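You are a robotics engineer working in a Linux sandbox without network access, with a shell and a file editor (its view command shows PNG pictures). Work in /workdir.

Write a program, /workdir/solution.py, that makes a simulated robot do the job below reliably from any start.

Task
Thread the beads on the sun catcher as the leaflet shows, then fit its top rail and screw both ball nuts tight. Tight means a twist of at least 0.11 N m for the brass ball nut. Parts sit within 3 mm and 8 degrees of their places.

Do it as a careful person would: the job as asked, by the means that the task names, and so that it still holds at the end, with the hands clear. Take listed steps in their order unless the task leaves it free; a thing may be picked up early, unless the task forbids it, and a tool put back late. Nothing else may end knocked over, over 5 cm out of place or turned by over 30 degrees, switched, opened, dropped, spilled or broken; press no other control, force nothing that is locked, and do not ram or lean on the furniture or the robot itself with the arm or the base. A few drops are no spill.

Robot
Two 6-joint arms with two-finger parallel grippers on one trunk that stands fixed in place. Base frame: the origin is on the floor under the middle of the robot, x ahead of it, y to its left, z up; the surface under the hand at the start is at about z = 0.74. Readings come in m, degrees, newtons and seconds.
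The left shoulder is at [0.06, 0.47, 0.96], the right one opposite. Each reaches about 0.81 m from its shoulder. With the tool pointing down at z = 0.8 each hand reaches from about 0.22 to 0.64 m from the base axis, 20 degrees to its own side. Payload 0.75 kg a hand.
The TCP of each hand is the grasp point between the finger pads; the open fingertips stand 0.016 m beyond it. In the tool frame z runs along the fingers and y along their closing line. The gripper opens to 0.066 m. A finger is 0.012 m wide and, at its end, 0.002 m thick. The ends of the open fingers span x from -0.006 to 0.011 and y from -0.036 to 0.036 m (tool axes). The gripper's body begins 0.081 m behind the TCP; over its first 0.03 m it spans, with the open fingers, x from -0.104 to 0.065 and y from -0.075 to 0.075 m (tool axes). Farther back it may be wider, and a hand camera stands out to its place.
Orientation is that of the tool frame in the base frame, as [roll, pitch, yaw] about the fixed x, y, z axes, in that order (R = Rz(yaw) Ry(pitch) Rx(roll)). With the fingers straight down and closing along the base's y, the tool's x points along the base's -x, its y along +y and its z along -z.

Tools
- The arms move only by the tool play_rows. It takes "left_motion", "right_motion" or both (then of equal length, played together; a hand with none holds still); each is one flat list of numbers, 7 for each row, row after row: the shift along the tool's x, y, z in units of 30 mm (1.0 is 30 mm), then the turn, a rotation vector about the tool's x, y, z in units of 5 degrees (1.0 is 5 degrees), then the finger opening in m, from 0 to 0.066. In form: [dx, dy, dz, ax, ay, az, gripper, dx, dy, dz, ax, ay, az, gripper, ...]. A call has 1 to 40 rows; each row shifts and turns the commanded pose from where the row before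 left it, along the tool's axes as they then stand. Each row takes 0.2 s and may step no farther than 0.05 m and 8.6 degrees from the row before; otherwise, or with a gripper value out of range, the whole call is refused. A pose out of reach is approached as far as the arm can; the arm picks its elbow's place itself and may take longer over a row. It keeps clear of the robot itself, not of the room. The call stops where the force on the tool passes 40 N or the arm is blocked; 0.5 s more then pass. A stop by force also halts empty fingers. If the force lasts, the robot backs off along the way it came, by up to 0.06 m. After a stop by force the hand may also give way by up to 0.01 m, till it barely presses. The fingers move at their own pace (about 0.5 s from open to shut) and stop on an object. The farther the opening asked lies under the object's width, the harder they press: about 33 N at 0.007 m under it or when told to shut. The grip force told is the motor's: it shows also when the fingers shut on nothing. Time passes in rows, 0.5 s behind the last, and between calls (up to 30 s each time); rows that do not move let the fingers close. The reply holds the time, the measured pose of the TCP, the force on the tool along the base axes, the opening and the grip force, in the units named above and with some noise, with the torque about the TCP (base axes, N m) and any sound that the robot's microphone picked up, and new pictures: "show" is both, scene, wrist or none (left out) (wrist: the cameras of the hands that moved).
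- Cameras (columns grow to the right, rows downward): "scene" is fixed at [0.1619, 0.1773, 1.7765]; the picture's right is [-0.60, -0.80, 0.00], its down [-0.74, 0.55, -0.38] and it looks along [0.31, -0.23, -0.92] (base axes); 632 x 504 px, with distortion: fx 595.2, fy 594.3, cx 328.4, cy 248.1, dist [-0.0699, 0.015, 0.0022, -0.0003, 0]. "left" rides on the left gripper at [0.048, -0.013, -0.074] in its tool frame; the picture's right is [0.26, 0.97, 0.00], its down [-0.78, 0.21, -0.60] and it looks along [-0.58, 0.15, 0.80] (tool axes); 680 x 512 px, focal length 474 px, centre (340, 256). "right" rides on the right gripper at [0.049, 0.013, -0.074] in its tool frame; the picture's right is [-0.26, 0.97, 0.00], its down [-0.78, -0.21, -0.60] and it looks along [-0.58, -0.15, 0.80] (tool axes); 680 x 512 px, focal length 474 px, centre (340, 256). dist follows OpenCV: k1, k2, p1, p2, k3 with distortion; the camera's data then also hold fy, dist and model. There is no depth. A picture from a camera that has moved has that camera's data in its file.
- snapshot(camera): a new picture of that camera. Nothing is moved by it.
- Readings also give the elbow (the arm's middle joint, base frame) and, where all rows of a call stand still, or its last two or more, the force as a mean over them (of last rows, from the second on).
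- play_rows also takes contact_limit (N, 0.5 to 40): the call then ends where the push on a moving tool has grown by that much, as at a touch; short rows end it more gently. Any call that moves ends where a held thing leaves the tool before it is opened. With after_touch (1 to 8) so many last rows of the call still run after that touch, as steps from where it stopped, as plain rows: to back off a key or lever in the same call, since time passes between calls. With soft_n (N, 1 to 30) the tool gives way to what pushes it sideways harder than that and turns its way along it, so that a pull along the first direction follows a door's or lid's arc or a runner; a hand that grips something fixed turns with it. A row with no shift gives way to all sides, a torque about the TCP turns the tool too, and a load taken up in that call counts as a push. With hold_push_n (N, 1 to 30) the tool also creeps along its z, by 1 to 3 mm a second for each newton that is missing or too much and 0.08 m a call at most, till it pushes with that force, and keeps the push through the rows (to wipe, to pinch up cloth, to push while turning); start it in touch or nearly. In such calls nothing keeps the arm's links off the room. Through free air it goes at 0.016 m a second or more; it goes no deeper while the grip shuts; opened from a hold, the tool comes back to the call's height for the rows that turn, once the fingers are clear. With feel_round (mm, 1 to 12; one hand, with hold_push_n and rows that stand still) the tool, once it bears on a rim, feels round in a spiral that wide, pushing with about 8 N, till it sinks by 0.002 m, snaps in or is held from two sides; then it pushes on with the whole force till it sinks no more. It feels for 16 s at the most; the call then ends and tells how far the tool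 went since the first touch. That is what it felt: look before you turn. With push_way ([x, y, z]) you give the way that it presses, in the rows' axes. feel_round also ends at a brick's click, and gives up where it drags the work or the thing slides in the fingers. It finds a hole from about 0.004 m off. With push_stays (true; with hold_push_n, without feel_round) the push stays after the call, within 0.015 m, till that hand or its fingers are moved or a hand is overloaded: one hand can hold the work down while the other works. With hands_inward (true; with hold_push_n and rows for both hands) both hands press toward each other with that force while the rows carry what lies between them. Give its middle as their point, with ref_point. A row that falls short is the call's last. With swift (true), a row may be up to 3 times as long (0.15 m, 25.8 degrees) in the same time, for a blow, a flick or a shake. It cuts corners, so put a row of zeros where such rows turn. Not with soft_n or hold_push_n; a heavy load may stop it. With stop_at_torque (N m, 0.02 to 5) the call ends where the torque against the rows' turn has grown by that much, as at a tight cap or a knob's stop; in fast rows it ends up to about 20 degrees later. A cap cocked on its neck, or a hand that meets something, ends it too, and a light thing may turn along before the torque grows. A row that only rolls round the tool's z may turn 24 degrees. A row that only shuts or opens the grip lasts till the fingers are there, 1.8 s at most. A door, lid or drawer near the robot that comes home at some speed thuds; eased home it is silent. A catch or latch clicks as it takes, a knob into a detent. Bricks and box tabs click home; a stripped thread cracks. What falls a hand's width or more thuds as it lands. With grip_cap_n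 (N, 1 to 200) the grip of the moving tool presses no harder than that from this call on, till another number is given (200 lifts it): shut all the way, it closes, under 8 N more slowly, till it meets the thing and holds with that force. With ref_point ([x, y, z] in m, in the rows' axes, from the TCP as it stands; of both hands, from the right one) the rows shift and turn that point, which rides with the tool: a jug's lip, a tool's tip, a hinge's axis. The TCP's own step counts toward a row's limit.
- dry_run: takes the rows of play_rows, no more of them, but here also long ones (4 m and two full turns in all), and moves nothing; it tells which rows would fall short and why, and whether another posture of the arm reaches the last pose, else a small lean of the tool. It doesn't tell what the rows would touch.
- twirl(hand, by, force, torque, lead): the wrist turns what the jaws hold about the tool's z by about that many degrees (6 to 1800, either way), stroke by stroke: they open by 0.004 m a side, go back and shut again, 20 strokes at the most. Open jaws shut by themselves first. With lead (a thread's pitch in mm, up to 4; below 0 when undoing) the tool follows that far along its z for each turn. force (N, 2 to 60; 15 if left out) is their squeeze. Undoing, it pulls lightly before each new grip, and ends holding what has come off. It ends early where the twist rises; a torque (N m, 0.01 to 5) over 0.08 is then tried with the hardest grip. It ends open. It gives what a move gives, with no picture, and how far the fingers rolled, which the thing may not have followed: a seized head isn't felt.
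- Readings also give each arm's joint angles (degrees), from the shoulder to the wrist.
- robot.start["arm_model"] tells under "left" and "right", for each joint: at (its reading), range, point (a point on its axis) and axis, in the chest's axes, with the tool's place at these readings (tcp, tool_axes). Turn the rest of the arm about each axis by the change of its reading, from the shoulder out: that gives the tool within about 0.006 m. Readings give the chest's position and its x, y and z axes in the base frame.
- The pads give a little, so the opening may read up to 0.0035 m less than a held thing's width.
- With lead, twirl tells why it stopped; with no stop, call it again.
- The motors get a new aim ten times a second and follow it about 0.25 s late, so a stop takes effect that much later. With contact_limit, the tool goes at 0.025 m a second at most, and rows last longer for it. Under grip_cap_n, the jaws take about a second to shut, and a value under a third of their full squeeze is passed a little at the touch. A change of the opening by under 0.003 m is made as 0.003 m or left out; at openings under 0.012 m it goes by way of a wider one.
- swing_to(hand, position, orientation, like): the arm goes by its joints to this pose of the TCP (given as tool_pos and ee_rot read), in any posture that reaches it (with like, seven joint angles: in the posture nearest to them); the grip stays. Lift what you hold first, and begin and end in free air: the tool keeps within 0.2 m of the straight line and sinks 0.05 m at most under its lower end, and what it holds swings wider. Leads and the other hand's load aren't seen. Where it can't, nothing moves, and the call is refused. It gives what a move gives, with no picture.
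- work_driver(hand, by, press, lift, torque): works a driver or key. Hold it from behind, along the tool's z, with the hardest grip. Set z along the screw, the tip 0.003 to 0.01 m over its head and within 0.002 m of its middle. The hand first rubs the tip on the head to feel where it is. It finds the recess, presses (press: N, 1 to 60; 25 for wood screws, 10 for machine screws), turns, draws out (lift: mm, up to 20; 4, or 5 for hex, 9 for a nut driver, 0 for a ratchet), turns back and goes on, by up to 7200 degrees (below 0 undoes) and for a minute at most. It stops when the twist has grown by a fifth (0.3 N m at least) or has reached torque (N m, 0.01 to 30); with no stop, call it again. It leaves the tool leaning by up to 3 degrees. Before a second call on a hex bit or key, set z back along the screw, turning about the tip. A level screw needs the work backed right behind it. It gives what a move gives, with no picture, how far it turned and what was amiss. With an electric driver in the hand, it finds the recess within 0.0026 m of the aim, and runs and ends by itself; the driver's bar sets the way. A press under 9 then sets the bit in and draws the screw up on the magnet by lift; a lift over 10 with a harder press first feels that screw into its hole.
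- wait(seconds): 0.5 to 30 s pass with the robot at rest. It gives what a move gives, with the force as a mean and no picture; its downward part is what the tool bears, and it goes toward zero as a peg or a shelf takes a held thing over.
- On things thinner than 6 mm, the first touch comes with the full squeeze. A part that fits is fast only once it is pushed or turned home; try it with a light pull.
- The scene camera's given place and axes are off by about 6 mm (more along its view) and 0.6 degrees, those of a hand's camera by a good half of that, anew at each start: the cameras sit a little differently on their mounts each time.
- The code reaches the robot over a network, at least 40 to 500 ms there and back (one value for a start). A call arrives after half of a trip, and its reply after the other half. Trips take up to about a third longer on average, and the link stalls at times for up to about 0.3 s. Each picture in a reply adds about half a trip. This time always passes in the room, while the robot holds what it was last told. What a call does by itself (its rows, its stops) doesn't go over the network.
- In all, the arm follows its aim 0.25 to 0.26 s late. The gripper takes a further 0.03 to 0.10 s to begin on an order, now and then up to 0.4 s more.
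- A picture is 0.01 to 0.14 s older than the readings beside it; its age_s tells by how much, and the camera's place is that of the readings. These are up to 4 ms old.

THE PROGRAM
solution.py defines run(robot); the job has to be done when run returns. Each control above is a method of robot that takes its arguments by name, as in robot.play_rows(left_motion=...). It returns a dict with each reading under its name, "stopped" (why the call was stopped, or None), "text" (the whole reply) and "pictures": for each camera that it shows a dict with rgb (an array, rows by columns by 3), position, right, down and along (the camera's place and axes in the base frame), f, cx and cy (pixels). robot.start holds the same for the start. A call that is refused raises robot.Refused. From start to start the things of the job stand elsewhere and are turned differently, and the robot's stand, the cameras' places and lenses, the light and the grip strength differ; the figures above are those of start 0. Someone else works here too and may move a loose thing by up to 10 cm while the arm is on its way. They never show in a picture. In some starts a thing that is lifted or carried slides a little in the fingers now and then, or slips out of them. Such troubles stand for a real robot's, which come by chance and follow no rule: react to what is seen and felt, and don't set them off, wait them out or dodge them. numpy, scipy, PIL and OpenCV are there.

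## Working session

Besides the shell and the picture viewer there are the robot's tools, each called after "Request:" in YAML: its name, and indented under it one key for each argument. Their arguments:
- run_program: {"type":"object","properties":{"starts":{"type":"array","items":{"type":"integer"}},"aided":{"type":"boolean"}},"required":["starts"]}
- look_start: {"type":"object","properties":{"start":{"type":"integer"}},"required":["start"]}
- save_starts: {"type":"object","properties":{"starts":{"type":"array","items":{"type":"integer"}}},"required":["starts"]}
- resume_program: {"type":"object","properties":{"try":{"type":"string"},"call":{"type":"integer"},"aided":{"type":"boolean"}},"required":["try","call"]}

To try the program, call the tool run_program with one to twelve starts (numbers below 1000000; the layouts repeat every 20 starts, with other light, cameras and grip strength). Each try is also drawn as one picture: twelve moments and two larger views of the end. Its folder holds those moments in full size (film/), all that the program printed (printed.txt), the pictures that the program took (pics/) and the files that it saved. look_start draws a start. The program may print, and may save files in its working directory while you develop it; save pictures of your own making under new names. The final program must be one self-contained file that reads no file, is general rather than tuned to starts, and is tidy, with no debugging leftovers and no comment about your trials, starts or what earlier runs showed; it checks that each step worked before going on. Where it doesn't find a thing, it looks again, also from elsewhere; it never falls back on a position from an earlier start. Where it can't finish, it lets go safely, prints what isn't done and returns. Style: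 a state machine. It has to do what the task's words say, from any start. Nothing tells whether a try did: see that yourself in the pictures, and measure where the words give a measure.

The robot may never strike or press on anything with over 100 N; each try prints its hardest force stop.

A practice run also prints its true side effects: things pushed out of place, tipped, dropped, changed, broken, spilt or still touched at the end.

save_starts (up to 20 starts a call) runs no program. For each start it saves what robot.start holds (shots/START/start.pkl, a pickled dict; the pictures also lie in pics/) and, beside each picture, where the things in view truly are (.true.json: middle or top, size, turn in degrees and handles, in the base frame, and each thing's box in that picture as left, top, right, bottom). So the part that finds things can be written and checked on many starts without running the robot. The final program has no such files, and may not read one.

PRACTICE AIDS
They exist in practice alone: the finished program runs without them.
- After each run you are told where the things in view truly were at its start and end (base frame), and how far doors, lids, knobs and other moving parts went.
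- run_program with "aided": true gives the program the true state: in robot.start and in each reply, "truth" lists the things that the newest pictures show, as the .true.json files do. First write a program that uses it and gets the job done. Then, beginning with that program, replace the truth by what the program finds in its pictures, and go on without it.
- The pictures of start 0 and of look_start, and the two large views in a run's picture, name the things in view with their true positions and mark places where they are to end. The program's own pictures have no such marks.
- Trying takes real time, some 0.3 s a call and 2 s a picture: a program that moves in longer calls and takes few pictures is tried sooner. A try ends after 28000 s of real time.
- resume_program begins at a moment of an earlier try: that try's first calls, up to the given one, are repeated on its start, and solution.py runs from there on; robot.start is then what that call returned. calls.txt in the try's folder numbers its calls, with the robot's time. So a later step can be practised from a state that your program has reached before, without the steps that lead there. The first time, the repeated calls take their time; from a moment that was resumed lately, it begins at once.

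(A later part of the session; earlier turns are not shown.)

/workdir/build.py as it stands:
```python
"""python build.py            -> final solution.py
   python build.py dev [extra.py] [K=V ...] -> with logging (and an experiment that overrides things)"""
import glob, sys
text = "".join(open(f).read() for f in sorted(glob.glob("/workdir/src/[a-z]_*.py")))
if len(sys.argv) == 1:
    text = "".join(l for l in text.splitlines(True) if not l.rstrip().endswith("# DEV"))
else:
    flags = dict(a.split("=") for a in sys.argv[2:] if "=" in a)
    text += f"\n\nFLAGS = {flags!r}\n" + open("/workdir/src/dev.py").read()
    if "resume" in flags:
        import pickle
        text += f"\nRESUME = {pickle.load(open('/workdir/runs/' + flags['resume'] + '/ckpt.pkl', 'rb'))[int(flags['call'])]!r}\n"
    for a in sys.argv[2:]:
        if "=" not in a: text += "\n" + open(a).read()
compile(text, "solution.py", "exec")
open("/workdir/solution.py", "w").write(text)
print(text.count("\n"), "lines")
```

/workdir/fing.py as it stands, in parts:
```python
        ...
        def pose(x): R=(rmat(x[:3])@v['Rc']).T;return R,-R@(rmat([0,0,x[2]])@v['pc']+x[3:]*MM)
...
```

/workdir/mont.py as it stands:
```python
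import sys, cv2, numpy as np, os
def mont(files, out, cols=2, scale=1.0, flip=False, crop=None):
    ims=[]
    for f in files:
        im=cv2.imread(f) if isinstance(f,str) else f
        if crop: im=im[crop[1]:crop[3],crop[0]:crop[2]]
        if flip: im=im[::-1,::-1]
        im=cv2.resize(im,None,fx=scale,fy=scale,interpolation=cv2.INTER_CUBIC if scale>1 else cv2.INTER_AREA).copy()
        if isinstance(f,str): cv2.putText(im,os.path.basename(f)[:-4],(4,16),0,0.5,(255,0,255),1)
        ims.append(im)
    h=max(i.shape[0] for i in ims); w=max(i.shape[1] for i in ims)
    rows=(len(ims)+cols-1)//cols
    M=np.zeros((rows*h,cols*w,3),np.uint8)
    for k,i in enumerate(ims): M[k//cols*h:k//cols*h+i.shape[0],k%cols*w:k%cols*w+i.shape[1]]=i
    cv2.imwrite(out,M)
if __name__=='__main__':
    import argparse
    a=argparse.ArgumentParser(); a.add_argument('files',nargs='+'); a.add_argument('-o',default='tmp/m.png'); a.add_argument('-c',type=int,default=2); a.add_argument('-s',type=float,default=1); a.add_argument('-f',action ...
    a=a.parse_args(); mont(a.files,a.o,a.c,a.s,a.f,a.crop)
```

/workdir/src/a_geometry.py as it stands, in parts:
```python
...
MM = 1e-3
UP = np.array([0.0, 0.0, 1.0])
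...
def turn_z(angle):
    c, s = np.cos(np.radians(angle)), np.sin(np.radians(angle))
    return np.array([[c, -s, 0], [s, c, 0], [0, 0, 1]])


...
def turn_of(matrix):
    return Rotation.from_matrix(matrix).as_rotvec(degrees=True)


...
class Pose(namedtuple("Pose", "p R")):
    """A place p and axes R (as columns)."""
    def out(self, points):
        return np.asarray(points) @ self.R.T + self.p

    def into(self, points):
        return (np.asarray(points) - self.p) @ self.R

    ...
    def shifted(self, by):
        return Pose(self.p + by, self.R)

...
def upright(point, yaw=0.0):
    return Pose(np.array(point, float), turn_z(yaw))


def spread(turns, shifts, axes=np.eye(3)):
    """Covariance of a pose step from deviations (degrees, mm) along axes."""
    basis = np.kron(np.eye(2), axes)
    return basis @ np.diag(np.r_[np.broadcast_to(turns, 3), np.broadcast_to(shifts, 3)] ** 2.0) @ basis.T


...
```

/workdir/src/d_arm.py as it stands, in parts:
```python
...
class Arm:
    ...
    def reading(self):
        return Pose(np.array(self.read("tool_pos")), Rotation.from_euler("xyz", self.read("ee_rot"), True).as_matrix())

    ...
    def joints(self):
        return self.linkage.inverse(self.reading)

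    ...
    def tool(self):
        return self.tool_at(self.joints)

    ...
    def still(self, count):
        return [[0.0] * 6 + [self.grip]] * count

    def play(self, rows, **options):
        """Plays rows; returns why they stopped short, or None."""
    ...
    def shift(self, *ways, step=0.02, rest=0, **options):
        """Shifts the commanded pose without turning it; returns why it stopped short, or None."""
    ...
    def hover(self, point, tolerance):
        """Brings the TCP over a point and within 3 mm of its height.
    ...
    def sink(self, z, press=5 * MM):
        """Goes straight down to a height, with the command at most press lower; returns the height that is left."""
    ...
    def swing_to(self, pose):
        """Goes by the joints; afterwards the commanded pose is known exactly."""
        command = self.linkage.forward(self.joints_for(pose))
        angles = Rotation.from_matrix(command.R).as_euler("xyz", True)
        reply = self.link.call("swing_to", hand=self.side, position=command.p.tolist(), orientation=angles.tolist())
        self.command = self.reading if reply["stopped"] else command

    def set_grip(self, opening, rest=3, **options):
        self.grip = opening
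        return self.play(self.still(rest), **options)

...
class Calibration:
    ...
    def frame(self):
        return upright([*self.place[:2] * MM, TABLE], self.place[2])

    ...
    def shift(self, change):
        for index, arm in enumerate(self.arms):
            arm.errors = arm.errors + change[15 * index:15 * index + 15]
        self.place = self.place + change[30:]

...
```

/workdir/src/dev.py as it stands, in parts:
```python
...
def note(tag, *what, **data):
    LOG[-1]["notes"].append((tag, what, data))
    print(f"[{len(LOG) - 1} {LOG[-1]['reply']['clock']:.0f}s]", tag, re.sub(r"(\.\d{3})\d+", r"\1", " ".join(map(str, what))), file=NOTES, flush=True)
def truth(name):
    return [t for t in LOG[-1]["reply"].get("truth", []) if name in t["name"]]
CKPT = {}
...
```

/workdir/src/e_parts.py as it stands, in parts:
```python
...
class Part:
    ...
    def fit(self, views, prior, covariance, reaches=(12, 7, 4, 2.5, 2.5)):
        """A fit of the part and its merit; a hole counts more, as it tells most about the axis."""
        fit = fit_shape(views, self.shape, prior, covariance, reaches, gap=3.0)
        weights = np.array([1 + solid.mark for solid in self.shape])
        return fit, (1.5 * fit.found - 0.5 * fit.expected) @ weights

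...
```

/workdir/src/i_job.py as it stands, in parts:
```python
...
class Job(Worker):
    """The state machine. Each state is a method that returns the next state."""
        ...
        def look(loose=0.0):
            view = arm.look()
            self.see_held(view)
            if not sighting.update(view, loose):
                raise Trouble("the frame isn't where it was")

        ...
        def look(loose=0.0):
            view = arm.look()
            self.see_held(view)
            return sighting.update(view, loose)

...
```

```bash
cd /workdir; cat runs/017_start0/notes.txt | cut -c1-600; cd runs/017_start0/pics; python ../../../mont.py $(ls *_right.png | tail -6) -f -c 3 -s 0.65 -o ../../../tmp/m.png
```

```text
[0 779s] state exp 339
[1 794s] twirl {'stopped': None, 'clock': 794.3, 'right_contact_force': [0.3, -0.3, -0.3], 'right_mean force': [0.46, 0.2, 0.06], 'right_moment': [-0.05, 0.0, 0.07], 'right_opening': 0.027, 'right_grasp_force': 0.0, 'right_joint angles': [43.0, 16.1, 0.0, 100.6, 4.0, 64.2, 150.9], 'fingers rolled': 120.0, 'strokes': 2} [-0.76 -0.25  8.69]
[2 795s] frame [{'name': 'sun catcher frame', 'centre': [0.341, -0.093, 0.812], 'size': [0.22, 0.07, 0.144], 'yaw': -86.0, 'tilt': 0, 'foot_top_z': [0.74, 0.884]}]
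[3 810s] twirl {'stopped': None, 'clock': 810.5, 'right_contact_force': [1.8, 2.4, 0.5], 'right_mean force': [1.37, 0.89, 0.37], 'right_moment': [-0.04, -0.01, 0.04], 'right_opening': 0.027, 'right_grasp_force': 0.0, 'right_joint angles': [42.9, 16.1, 0.0, 100.8, 4.0, 63.9, 151.1], 'fingers rolled': 120.0, 'strokes': 2} [ 0.12 -0.22  8.01]
[4 812s] frame [{'name': 'sun catcher frame', 'centre': [0.341, -0.092, 0.812], 'size': [0.22, 0.07, 0.144], 'yaw': -86.0, 'tilt': 0, 'foot_top_z': [0.74, 0.884]}]
[5 827s] twirl {'stopped': None, 'clock': 826.8, 'right_contact_force': [2.5, 0.6, 0.1], 'right_mean force': [2.15, 1.59, 0.26], 'right_moment': [-0.07, 0.02, 0.06], 'right_opening': 0.026, 'right_grasp_force': 0.0, 'right_joint angles': [42.9, 16.1, 0.0, 101.2, 4.0, 63.8, 150.9], 'fingers rolled': 120.0, 'strokes': 2} [-1.63 -1.98  6.27]
[6 828s] frame [{'name': 'sun catcher frame', 'centre': [0.341, -0.093, 0.812], 'size': [0.22, 0.07, 0.144], 'yaw': -86.0, 'tilt': 0, 'foot_top_z': [0.74, 0.884]}]
[7 843s] twirl {'stopped': None, 'clock': 843.0, 'right_contact_force': [-1.0, -1.2, -0.3], 'right_mean force': [-1.35, -1.2, -1.07], 'right_moment': [0.06, -0.02, 0.04], 'right_opening': 0.027, 'right_grasp_force': 0.1, 'right_joint angles': [43.2, 16.2, 0.0, 101.5, 3.7, 64.0, 151.5], 'fingers rolled': 120.0, 'strokes': 2} [-4.25 -3.28  3.86]
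[8 844s] frame [{'name': 'sun catcher frame', 'centre': [0.34, -0.098, 0.812], 'size': [0.22, 0.07, 0.144], 'yaw': -89.0, 'tilt': 0, 'foot_top_z': [0.74, 0.884]}]
[9 859s] twirl {'stopped': None, 'clock': 858.9, 'right_contact_force': [0.5, 1.1, -0.9], 'right_mean force': [1.31, 0.79, -0.42], 'right_moment': [0.0, -0.02, 0.03], 'right_opening': 0.025, 'right_grasp_force': 0.0, 'right_joint angles': [43.1, 15.6, 0.0, 102.6, 3.9, 63.9, 151.3], 'fingers rolled': 120.0, 'strokes': 2} [-8.03 -6.91  2.82]
[10 860s] frame [{'name': 'sun catcher frame', 'centre': [0.34, -0.095, 0.812], 'size': [0.22, 0.07, 0.144], 'yaw': -89.0, 'tilt': 0, 'foot_top_z': [0.74, 0.884]}]
```

View /workdir/tmp/m.png

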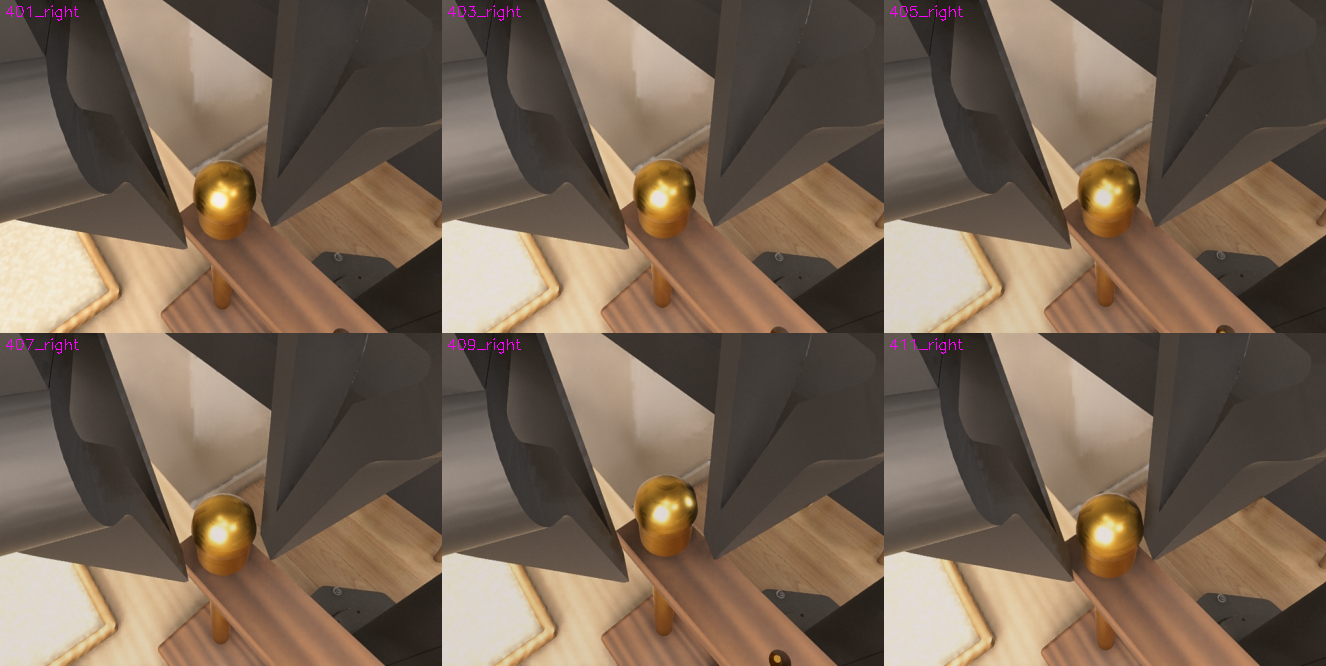

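```bash
cd /workdir
cat > e5.py <<'E'
def exp(self):
    arm=self.right; nut=self.held
    arm.swing_to if 0 else None
    arm.command=arm.reading
    goal=self.room.frame.out([.088,0,.14735])
    P=[arm.tool@nut.pose]
    def tell(tag,look=False):
        r=self.link.reply; s=''
        if look:
            v=arm.look(); fit,_=nut.fit([v],P[0],spread(1,1.5)); P[0]=fit.pose
            s=('nut',(fit.pose.p-goal)/MM,'in tool',v.tool.into(fit.pose.p)/MM,fit.found)
        note(tag,r['stopped'],'tool',(arm.tool.p-goal)/MM,'q6 %.0f'%arm.joints[5],'M',r['right_moment'][2],'F',r['right_contact_force'],r['right_opening'],r['right_grasp_force'],[r[k] for k in r if 'sound' in k or 'heard' in k],*s)
    def roll(a,n,**o):
        rows=[[0,0,0,0,0,a/5/n,arm.grip]]*n+arm.still(1)
        st=arm.play(rows,**o)
        if not st: arm.command=Pose(arm.command.p,arm.command.R@turn_z(a))
        return st
    tell('start',True)
    arm.shift(-UP*.003,step=.002,rest=1); tell('pressed',True)
    for k in range(12):
        roll(150,7,stop_at_torque=0.12); tell('rolled')
        arm.set_grip(.028); 
        roll(-150,7,show='wrist'); tell('back',True)
        arm.set_grip(0,rest=5,grip_cap_n=15); tell('shut')
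    note('frame',truth('frame'))
Job.exp=exp
E
python build.py dev e5.py resume=016_start0 call=339 state=exp
```

```text
1874 lines
```

Request:
resume_program:
  try: "016_start0"
  call: 346
  aided: true

```text
start 0: the program ran to its end; ended at 832 s after 50 calls; force stops 0; side effects: sc nut1 is still touched; picture: runs/018_start0/film.png
truly, at the start (base frame, m): sun catcher frame middle [0.582, -0.07, 0.812], turned -94.0 degrees; big blue round bead middle [0.572, 0.186, 0.755], turned 157.0 degrees; big green bicone bead middle [0.449, 0.019, 0.75], turned -25.0 degrees; big yellow round bead middle [0.455, -0.215, 0.75], turned 106.0 degrees; big red barrel bead middle [0.544, -0.284, 0.755], turned 140.0 degrees; big purple bicone bead middle [0.421, 0.113, 0.75], turned -84.0 degrees; big green bicone bead middle [0.416, -0.409, 0.755], turned -36.0 degrees; big yellow round bead middle [0.416, 0.268, 0.75], turned -57.0 degrees; big orange round bead middle [0.522, -0.349, 0.755], turned -44.0 degrees; big blue round bead middle [0.52, 0.137, 0.755], turned 141.0 degrees; big red barrel bead middle [0.544, -0.206, 0.75], turned -89.0 degrees; big blue round bead middle [0.47, 0.156, 0.755], turned 36.0 degrees; big green bicone bead middle [0.456, 0.328, 0.75], turned 50.0 degrees; big yellow round bead middle [0.54, 0.073, 0.75], turned 1.0 degrees; big red barrel bead middle [0.488, 0.28, 0.755], turned -90.0 degrees; big purple bicone bead middle [0.473, -0.442, 0.755], turned -26.0 degrees
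truly, at the end (base frame, m): sun catcher frame middle [0.342, -0.094, 0.812], turned -87.0 degrees; big blue round bead middle [0.341, -0.053, 0.772], turned 128.0 degrees; big green bicone bead middle [0.449, 0.019, 0.75], turned -25.0 degrees; big yellow round bead middle [0.455, -0.215, 0.75], turned 106.0 degrees; big red barrel bead middle [0.544, -0.284, 0.755], turned 140.0 degrees; big purple bicone bead middle [0.421, 0.113, 0.75], turned -84.0 degrees; big green bicone bead middle [0.342, -0.093, 0.772], turned 58.0 degrees; big yellow round bead middle [0.416, 0.268, 0.75], turned -57.0 degrees; big orange round bead middle [0.522, -0.349, 0.755], turned -44.0 degrees; big blue round bead middle [0.344, -0.133, 0.772], turned 109.0 degrees; big red barrel bead middle [0.544, -0.206, 0.75], turned -89.0 degrees; big blue round bead middle [0.47, 0.156, 0.755], turned 36.0 degrees; big green bicone bead middle [0.456, 0.328, 0.75], turned 50.0 degrees; big yellow round bead middle [0.54, 0.073, 0.75], turned 1.0 degrees; big red barrel bead middle [0.488, 0.28, 0.755], turned -90.0 degrees; big purple bicone bead middle [0.473, -0.442, 0.755], turned -26.0 degrees
cpu 0 calls 51
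```

```bash
cd /workdir; cat runs/018_start0/notes.txt | cut -c1-260
```

```text
[0 719s] state exp 339
[0 719s] start None tool [-0.78 -0.16 13.78] q6 -7 M 0.01 F [-1.5, -0.9, 8.0] 0.016 33.2 [] nut [-1.32 -0.59  7.22] in tool [0.87 0.07 6.54] [24. 27.  0.]
[2 722s] pressed None tool [ 0.   -0.24 13.7 ] q6 -7 M -0.02 F [-1.7, -2.4, 10.3] 0.016 33.1 [] nut [-0.69 -0.78  7.59] in tool [1.06 0.11 6.08] [25. 31.  0.]
[3 724s] rolled None tool [-0.3  -0.33 12.19] q6 142 M 0.04 F [-1.7, -2.6, 11.2] 0.016 33.0 []
[5 728s] back None tool [-0.54 -0.68  6.95] q6 -7 M -0.02 F [0.6, 0.8, 0.5] 0.028 0.1 [] nut [-1.32 -0.54  6.72] in tool [0.45 0.66 0.21] [49. 41.  0.]
[6 731s] shut None tool [-1.51 -1.23  6.91] q6 -7 M -0.01 F [-1.1, -0.6, 4.8] 0.015 12.5 []
[7 734s] rolled None tool [-0.86  0.25  6.87] q6 143 M 0.03 F [1.6, 1.5, 1.0] 0.015 12.6 []
[9 738s] back None tool [-1.4  -0.88  6.24] q6 -7 M -0.01 F [-1.0, -1.7, 0.6] 0.027 0.0 [] nut [-1.89 -1.35  6.42] in tool [ 0.67  0.02 -0.2 ] [40. 42.  0.]
[10 741s] shut None tool [-1.22 -1.    6.13] q6 -7 M -0.06 F [1.2, 0.5, 1.0] 0.016 12.8 []
[11 744s] rolled None tool [-1.42 -0.91  5.91] q6 142 M 0.05 F [0.2, 0.3, 2.6] 0.016 16.3 []
[13 748s] back None tool [-1.46 -2.11  5.73] q6 -7 M -0.05 F [-0.2, -0.7, -0.2] 0.027 0.1 [] nut [-2.36 -1.78  6.04] in tool [ 0.39  0.87 -0.32] [47. 40.  0.]
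[14 750s] shut None tool [-1.76 -2.04  5.5 ] q6 -7 M 0.02 F [-1.8, -0.8, 1.2] 0.017 12.5 []
[15 753s] rolled None tool [-1.42 -0.81  5.5 ] q6 142 M 0.04 F [-0.2, 0.4, -0.5] 0.017 13.1 []
[17 757s] back None tool [-1.58 -1.6   5.42] q6 -7 M -0.09 F [-0.7, -0.1, -0.5] 0.027 0.0 [] nut [-2.11 -2.02  5.92] in tool [ 0.66  0.09 -0.51] [48. 44.  0.]
[18 759s] shut None tool [-1.55 -2.44  5.3 ] q6 -7 M 0.02 F [-1.3, -1.0, 3.0] 0.015 12.2 []
[19 762s] rolled None tool [-1.54 -0.58  5.02] q6 142 M 0.04 F [-0.4, 0.3, 0.5] 0.015 12.9 []
[21 766s] back None tool [-2.59 -1.47  4.95] q6 -7 M -0.07 F [-0.9, -0.5, -0.2] 0.027 0.0 [] nut [-2.81 -2.39  5.51] in tool [ 0.8  -0.48 -0.57] [41. 42.  0.]
[22 768s] shut None tool [-0.62 -0.99  5.01] q6 -7 M -0.03 F [1.3, 1.6, 0.2] 0.016 12.9 []
[23 770s] rolled None tool [-1.3 -1.4  4.6] q6 142 M 0.05 F [0.4, 0.2, 0.9] 0.015 15.7 []
[25 774s] back None tool [-1.58 -1.82  4.59] q6 -7 M -0.07 F [-0.6, 0.0, 0.8] 0.027 0.2 [] nut [-2.66 -2.41  5.28] in tool [ 1.17  0.35 -0.71] [49. 44.  0.]
[26 777s] shut None tool [-1.49 -1.71  4.6 ] q6 -7 M 0.01 F [-0.8, -0.3, -0.4] 0.016 12.6 []
[27 780s] rolled None tool [-1.49 -1.72  4.38] q6 142 M 0.0 F [-1.4, -0.1, 0.2] 0.015 12.9 []
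[29 784s] back None tool [-1.54 -2.62  4.2 ] q6 -7 M -0.07 F [-1.3, 0.0, -0.2] 0.027 0.0 [] nut [-2.94 -2.45  4.8 ] in tool [ 0.85  1.11 -0.61] [51. 40.  0.]
[30 786s] shut None tool [-2.07 -1.85  4.46] q6 -7 M -0.03 F [-1.1, -0.1, 0.4] 0.016 12.8 []
[31 789s] rolled None tool [-1.68 -1.82  4.29] q6 142 M 0.09 F [0.5, -0.5, 1.3] 0.016 15.6 []
[33 793s] back None tool [-1.48 -1.92  4.09] q6 -7 M -0.09 F [0.1, 0.3, 0.2] 0.028 0.0 [] nut [-2.9  -2.65  4.37] in tool [ 1.52  0.49 -0.31] [47. 43.  0.]
[34 795s] shut None tool [-0.63 -1.08  4.31] q6 -7 M 0.01 F [0.6, -0.3, 1.9] 0.017 12.8 []
[35 798s] rolled None tool [-1.02 -3.36  4.07] q6 142 M 0.06 F [-0.8, -0.7, 0.1] 0.017 13.2 []
[37 801s] back None tool [-0.87 -2.52  3.99] q6 -7 M -0.03 F [1.1, 0.6, 0.8] 0.028 0.0 [] nut [-3.33 -2.67  4.  ] in tool [ 1.84  1.63 -0.04] [49. 37.  0.]
[38 804s] shut None tool [-2.25 -2.37  4.16] q6 -7 M 0.0 F [-0.5, -0.6, 0.1] 0.016 11.9 []
[39 806s] rolled None tool [-1.96 -2.14  3.97] q6 142 M 0.04 F [-0.5, -0.9, 0.9] 0.015 14.8 []
[41 810s] back None tool [-2.25 -2.37  4.15] q6 -7 M -0.02 F [-0.7, -0.5, -0.3] 0.027 0.0 [] nut [-3.06 -2.87  4.01] in tool [0.92 0.23 0.13] [44. 36.  0.]
[42 813s] shut None tool [-1.87 -2.23  3.68] q6 -7 M -0.03 F [0.1, -0.3, 2.2] 0.016 12.2 []
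[43 815s] rolled None tool [-1.84 -2.64  3.57] q6 142 M 0.05 F [-1.8, -0.7, -0.4] 0.015 15.3 []
[45 819s] back None tool [-0.68 -1.99  4.01] q6 -7 M -0.01 F [-0.2, -0.8, 0.6] 0.027 0.2 [] nut [-3.06 -3.    3.63] in tool [2.4  0.98 0.34] [47. 41.  0.]
[46 822s] shut None tool [-1.19 -2.01  3.99] q6 -7 M 0.01 F [-0.8, -0.2, 5.2] 0.016 12.4 []
[47 825s] rolled None tool [-1.76 -2.44  3.67] q6 142 M 0.08 F [-0.1, -0.7, 1.1] 0.016 16.0 []
[49 829s] back None tool [-2.16 -2.56  3.75] q6 -7 M -0.04 F [-2.1, -0.6, -0.7] 0.028 0.1 [] nut [-3.08 -3.06  3.09] in tool [1.01 0.3  0.65] [41. 37.  0.]
[50 832s] shut None tool [-1.57 -2.32  3.79] q6 -7 M 0.0 F [-0.9, -1.6, -0.5] 0.017 12.3 []
[50 832s] frame [{'name': 'sun catcher frame', 'centre': [0.342, -0.094, 0.812], 'size': [0.22, 0.07, 0.144], 'yaw': -87.0, 'tilt': 0, 'foot_top_z': [0.74, 0.884]}]
```

```bash
cd /workdir; cat > e5.py <<'E'
def exp(self):
    arm=self.right; nut=self.held
    arm.set_grip(.028)
    goal=self.room.frame.out([.088,0,.14735])
    arm.swing_to(arm.tool.shifted(UP*.025))
    P=[upright(goal+[-.003,-.003,.003])]
    STD=set(self.link.reply)
    def tell(tag,look=False):
        r=self.link.reply; s=''
        if look:
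            v=arm.look(); fit,_=nut.fit([v],P[0],spread(1,1.5)); P[0]=fit.pose
            s=('nut',(fit.pose.p-goal)/MM,'in tool',v.tool.into(fit.pose.p)/MM,fit.found)
        note(tag,r['stopped'],'tool',(arm.tool.p-goal)/MM,'q6 %.1f lag %.1f'%(arm.joints[5],turn_of(arm.reading.R.T@arm.command.R)[2]),'M',r['right_moment'][2],'F',r['right_contact_force'],r['right_opening'],r['right_grasp_force'],{k:r[k] for k in r if k not in STD and 'mean force' not in k},*s,[t['yaw'] for t in truth('frame')])
    def roll(a,n,rest=1,**o):
        rows=[[0,0,0,0,0,a/5/n,arm.grip]]*n+arm.still(rest)
        st=arm.play(rows,**o)
        if not st: arm.command=Pose(arm.command.p,arm.command.R@turn_z(a))
        return st
    roll(-140,6)
    arm.hover(P[0].p+UP*.017,.6*MM); tell('hover',True)
    arm.sink(P[0].p[2]+.0085); tell('sunk',True)
    for k in range(8):
        arm.set_grip(0,rest=5,grip_cap_n=15)
        st=roll(290,13,stop_at_torque=0.08); tell('rolled')
        if st: break
        arm.set_grip(.028); 
        roll(-290,13,show='wrist'); tell('back',True)
    arm.set_grip(.028); roll(-60-arm.joints[5],10,show='wrist'); tell('back',True)
    arm.set_grip(0,rest=5,grip_cap_n=200); tell('hard')
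    for k in range(22):
        roll(4,1,rest=3,show='wrist' if k%4==3 else 'none'); tell('step')
    arm.set_grip(.028,show='both'); tell('open',True)
Job.exp=exp
E
python build.py dev e5.py resume=016_start0 call=339 state=exp; head -3 runs/018_start0/calls.txt; tail -2 runs/018_start0/calls.txt
```

```text
1881 lines
1 1.5 s swing_to
2 3.1 s play_rows
3 4.2 s swing_to
395 829.1 s play_rows
396 831.6 s play_rows
```

Request:
resume_program:
  try: "018_start0"
  call: 395
  aided: true

```text
start 0: the program ran to its end; ended at 908 s after 42 calls; force stops 0; side effects: none; picture: runs/019_start0/film.png
truly, at the start (base frame, m): sun catcher frame middle [0.582, -0.07, 0.812], turned -94.0 degrees; big blue round bead middle [0.572, 0.186, 0.755], turned 157.0 degrees; big green bicone bead middle [0.449, 0.019, 0.75], turned -25.0 degrees; big yellow round bead middle [0.455, -0.215, 0.75], turned 106.0 degrees; big red barrel bead middle [0.544, -0.284, 0.755], turned 140.0 degrees; big purple bicone bead middle [0.421, 0.113, 0.75], turned -84.0 degrees; big green bicone bead middle [0.416, -0.409, 0.755], turned -36.0 degrees; big yellow round bead middle [0.416, 0.268, 0.75], turned -57.0 degrees; big orange round bead middle [0.522, -0.349, 0.755], turned -44.0 degrees; big blue round bead middle [0.52, 0.137, 0.755], turned 141.0 degrees; big red barrel bead middle [0.544, -0.206, 0.75], turned -89.0 degrees; big blue round bead middle [0.47, 0.156, 0.755], turned 36.0 degrees; big green bicone bead middle [0.456, 0.328, 0.75], turned 50.0 degrees; big yellow round bead middle [0.54, 0.073, 0.75], turned 1.0 degrees; big red barrel bead middle [0.488, 0.28, 0.755], turned -90.0 degrees; big purple bicone bead middle [0.473,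 -0.442, 0.755], turned -26.0 degrees
truly, at the end (base frame, m): sun catcher frame middle [0.35, -0.096, 0.812], turned -92.0 degrees; big blue round bead middle [0.352, -0.056, 0.772], turned 124.0 degrees; big green bicone bead middle [0.449, 0.019, 0.75], turned -25.0 degrees; big yellow round bead middle [0.455, -0.215, 0.75], turned 106.0 degrees; big purple bicone bead middle [0.421, 0.113, 0.75], turned -84.0 degrees; big green bicone bead middle [0.35, -0.096, 0.772], turned 53.0 degrees; big yellow round bead middle [0.416, 0.268, 0.75], turned -57.0 degrees; big orange round bead middle [0.522, -0.349, 0.755], turned -44.0 degrees; big blue round bead middle [0.349, -0.136, 0.772], turned 104.0 degrees; big red barrel bead middle [0.544, -0.206, 0.75], turned -89.0 degrees; big blue round bead middle [0.47, 0.156, 0.755], turned 36.0 degrees; big green bicone bead middle [0.456, 0.328, 0.75], turned 50.0 degrees; big yellow round bead middle [0.54, 0.073, 0.75], turned 1.0 degrees; big red barrel bead middle [0.488, 0.28, 0.755], turned -90.0 degrees; big purple bicone bead middle [0.473, -0.442, 0.755], turned -26.0 degrees; top rail middle [0.351, -0.097, 0.87], turned -92.0 degrees
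cpu 0 calls 43
```

```bash
cd /workdir; cat runs/019_start0/notes.txt | cut -c1-300
```

```text
[0 829s] state exp 339
[7 841s] hover 4 [-0.47  0.31  0.92]
[8 842s] hover None tool [-3.75 -3.11 19.9 ] q6 -146.6 lag 0.0 M -0.01 F [-0.3, 0.3, 0.9] 0.028 0.0 {"right joints allow a turn about the tool's z of": [320.0, -20.0]} nut [-0.96 -2.28  2.19] in tool [ 2.78 -0.48 17.72] [31. 34.  0.] [-87.0]
[10 844s] sunk None tool [-3.25 -2.86  9.26] q6 -146.8 lag 0.0 M -0.01 F [-0.6, 1.1, 0.3] 0.028 0.0 {"right joints allow a turn about the tool's z of": [320.0, -20.0]} nut [-0.93 -2.12  1.43] in tool [ 2.34 -0.47  7.85] [34. 30.  0.] [-87.0]
[12 852s] rolled None tool [-2.3  -5.    7.63] q6 142.5 lag 0.4 M 0.05 F [-0.6, 0.5, 0.9] 0.017 15.5 {"right joints allow a turn about the tool's z of": [30.0, -310.0]} [-88.0]
[14 857s] back None tool [-3.26 -6.06  6.58] q6 -146.7 lag -0.5 M -0.07 F [-0.3, -1.4, 0.1] 0.027 0.0 {"right joints allow a turn about the tool's z of": [320.0, -20.0]} nut [-0.94 -3.45  0.86] in tool [ 2.56 -2.4   5.71] [25. 35.  0.] [-88.0]
[16 864s] stopped stopped in row 8 (right hand): the torque grew by the amount asked; the commanded pose is now the measured one
[16 864s] rolled stopped in row 8 (right hand): the torque grew by the amount asked; the commanded pose is now the measured one tool [-4.31 -5.09  6.03] q6 8.5 lag 0.0 M -0.13 F [0.0, 0.0, -1.0] 0.017 12.7 {"right joints allow a turn about the tool's z of": [160.0, -180.0], 'stopped in row 8 (right 
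[18 868s] back None tool [-3.98 -5.37  6.26] q6 -60.2 lag 0.3 M -0.04 F [-0.3, 1.2, 0.1] 0.028 0.0 {"right joints allow a turn about the tool's z of": [230.0, -110.0]} nut [-0.89 -3.18  1.02] in tool [-1.71 -3.41  5.22] [1. 2. 0.] [-91.0]
[19 870s] hard None tool [-4.3  -5.28  5.84] q6 -60.1 lag 0.2 M -0.03 F [-0.4, -0.6, 0.0] 0.016 33.4 {"right joints allow a turn about the tool's z of": [230.0, -110.0]} [-91.0]
[20 872s] step None tool [-4.77 -5.57  5.75] q6 -56.3 lag 0.5 M 0.07 F [0.1, -0.9, 0.1] 0.016 33.0 {"right joints allow a turn about the tool's z of": [230.0, -120.0]} [-91.0]
[21 873s] step None tool [-5.57 -5.44  5.89] q6 -52.8 lag 0.9 M 0.1 F [-1.2, -1.2, 0.7] 0.016 32.8 {"right joints allow a turn about the tool's z of": [220.0, -120.0]} [-91.0]
[22 875s] step None tool [-5.08 -5.5   5.83] q6 -48.7 lag 0.9 M 0.13 F [-0.9, -0.4, 0.5] 0.015 33.4 {"right joints allow a turn about the tool's z of": [220.0, -120.0]} [-91.0]
[23 876s] step None tool [-5.57 -5.27  5.76] q6 -44.9 lag 1.3 M 0.14 F [-0.3, -0.4, 0.8] 0.015 33.1 {"right joints allow a turn about the tool's z of": [220.0, -130.0]} [-92.0]
[24 878s] step None tool [-5.76 -5.4   5.73] q6 -40.8 lag 1.2 M 0.24 F [-1.5, -1.0, 0.8] 0.015 32.8 {"right joints allow a turn about the tool's z of": [210.0, -130.0]} [-92.0]
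[25 880s] step None tool [-5.88 -5.09  5.53] q6 -36.9 lag 1.2 M 0.28 F [-1.1, -0.7, 0.0] 0.015 33.0 {"right joints allow a turn about the tool's z of": [210.0, -140.0]} [-92.0]
[26 881s] step None tool [-6.67 -5.    5.32] q6 -32.8 lag 1.2 M 0.19 F [-1.8, -1.1, -0.3] 0.015 32.9 {"right joints allow a turn about the tool's z of": [200.0, -140.0]} [-92.0]
[27 883s] step None tool [-6.67 -5.1   5.22] q6 -28.9 lag 1.3 M 0.34 F [-2.4, -2.2, 0.3] 0.015 33.0 {"right joints allow a turn about the tool's z of": [200.0, -140.0]} [-92.0]
[28 885s] step None tool [-7.1  -4.29  5.32] q6 -24.9 lag 1.3 M 0.3 F [-0.8, 0.2, -0.3] 0.015 32.8 {"right joints allow a turn about the tool's z of": [200.0, -150.0]} [-94.0]
[29 886s] step None tool [-7.09 -4.61  5.31] q6 -20.9 lag 1.3 M 0.33 F [-1.7, -2.0, 1.3] 0.015 33.7 {"right joints allow a turn about the tool's z of": [190.0, -150.0]} [-94.0]
[30 888s] step None tool [-7.18 -4.7   5.41] q6 -16.9 lag 1.4 M 0.29 F [-1.6, -1.4, 0.7] 0.016 32.9 {"right joints allow a turn about the tool's z of": [190.0, -160.0]} [-94.0]
[31 889s] step None tool [-7.36 -5.01  5.41] q6 -12.9 lag 1.5 M 0.26 F [-1.3, -0.7, 1.2] 0.016 33.1 {"right joints allow a turn about the tool's z of": [180.0, -160.0]} [-94.0]
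[32 891s] step None tool [-7.74 -5.53  5.3 ] q6 -8.6 lag 1.2 M 0.24 F [-2.8, -1.7, 1.0] 0.016 33.9 {"right joints allow a turn about the tool's z of": [180.0, -160.0]} [-94.0]
[33 893s] step None tool [-7.61 -6.03  5.31] q6 -4.7 lag 1.3 M 0.13 F [-1.4, -1.6, -0.8] 0.016 32.6 {"right joints allow a turn about the tool's z of": [180.0, -170.0]} [-94.0]
[34 894s] step None tool [-5.52 -6.82  5.22] q6 -0.8 lag 1.0 M 0.16 F [-1.0, -2.6, -0.1] 0.015 32.8 {"right joints allow a turn about the tool's z of": [170.0, -170.0]} [-92.0]
[35 896s] step None tool [-5.11 -7.11  5.13] q6 3.1 lag 1.1 M 0.14 F [-0.4, -2.0, 0.0] 0.015 33.1 {"right joints allow a turn about the tool's z of": [170.0, -180.0]} [-92.0]
[36 898s] step None tool [-5.01 -7.2   4.94] q6 7.1 lag 1.1 M 0.15 F [-0.2, -2.6, 0.1] 0.015 33.2 {"right joints allow a turn about the tool's z of": [160.0, -180.0]} [-92.0]
[37 899s] step None tool [-5.31 -7.23  4.81] q6 10.9 lag 1.3 M 0.2 F [-0.5, -3.2, 0.1] 0.015 33.0 {"right joints allow a turn about the tool's z of": [160.0, -180.0]} [-92.0]
[38 901s] step None tool [-5.2  -7.3   4.94] q6 15.3 lag 0.9 M 0.22 F [-1.2, -1.4, 1.4] 0.015 32.9 {"right joints allow a turn about the tool's z of": [160.0, -190.0]} [-92.0]
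[39 902s] step None tool [-5.43 -6.82  4.92] q6 19.3 lag 0.9 M -0.01 F [-0.2, -0.9, 0.0] 0.015 33.1 {"right joints allow a turn about the tool's z of": [150.0, -190.0]} [-91.0]
[40 904s] step None tool [-5.03 -6.7   4.83] q6 23.2 lag 1.0 M 0.16 F [-1.2, -1.4, -0.6] 0.015 33.0 {"right joints allow a turn about the tool's z of": [150.0, -200.0]} [-92.0]
[41 906s] step None tool [-4.95 -6.41  5.02] q6 26.9 lag 1.2 M 0.12 F [-0.1, -0.8, -0.1] 0.015 33.2 {"right joints allow a turn about the tool's z of": [140.0, -200.0]} [-92.0]
[42 907s] open None tool [-4.65 -6.5   5.14] q6 27.8 lag 0.3 M 0.05 F [-0.4, -0.6, 0.1] 0.028 0.0 {"right joints allow a turn about the tool's z of": [140.0, -200.0]} nut [-1.43 -5.11  0.64] in tool [-3.45  0.78  4.47] [36. 35.  0.] [-92.0]
```

```bash
cd /workdir
cd runs/016_start0/pics; ls *_left.png | sed -n '18,30p' | tr '\n' ' '; F=$(ls *_left.png | sed -n '20,28p'); python ../../../mont.py $F -f -c 3 -s 1.5 --crop 170 40 460 300 -o ../../../tmp/m.png
```

```text
124_left.png 128_left.png 131_left.png 132_left.png 144_left.png 146_left.png 151_left.png 153_left.png 156_left.png 158_left.png 163_left.png 165_left.png 170_left.png 
```

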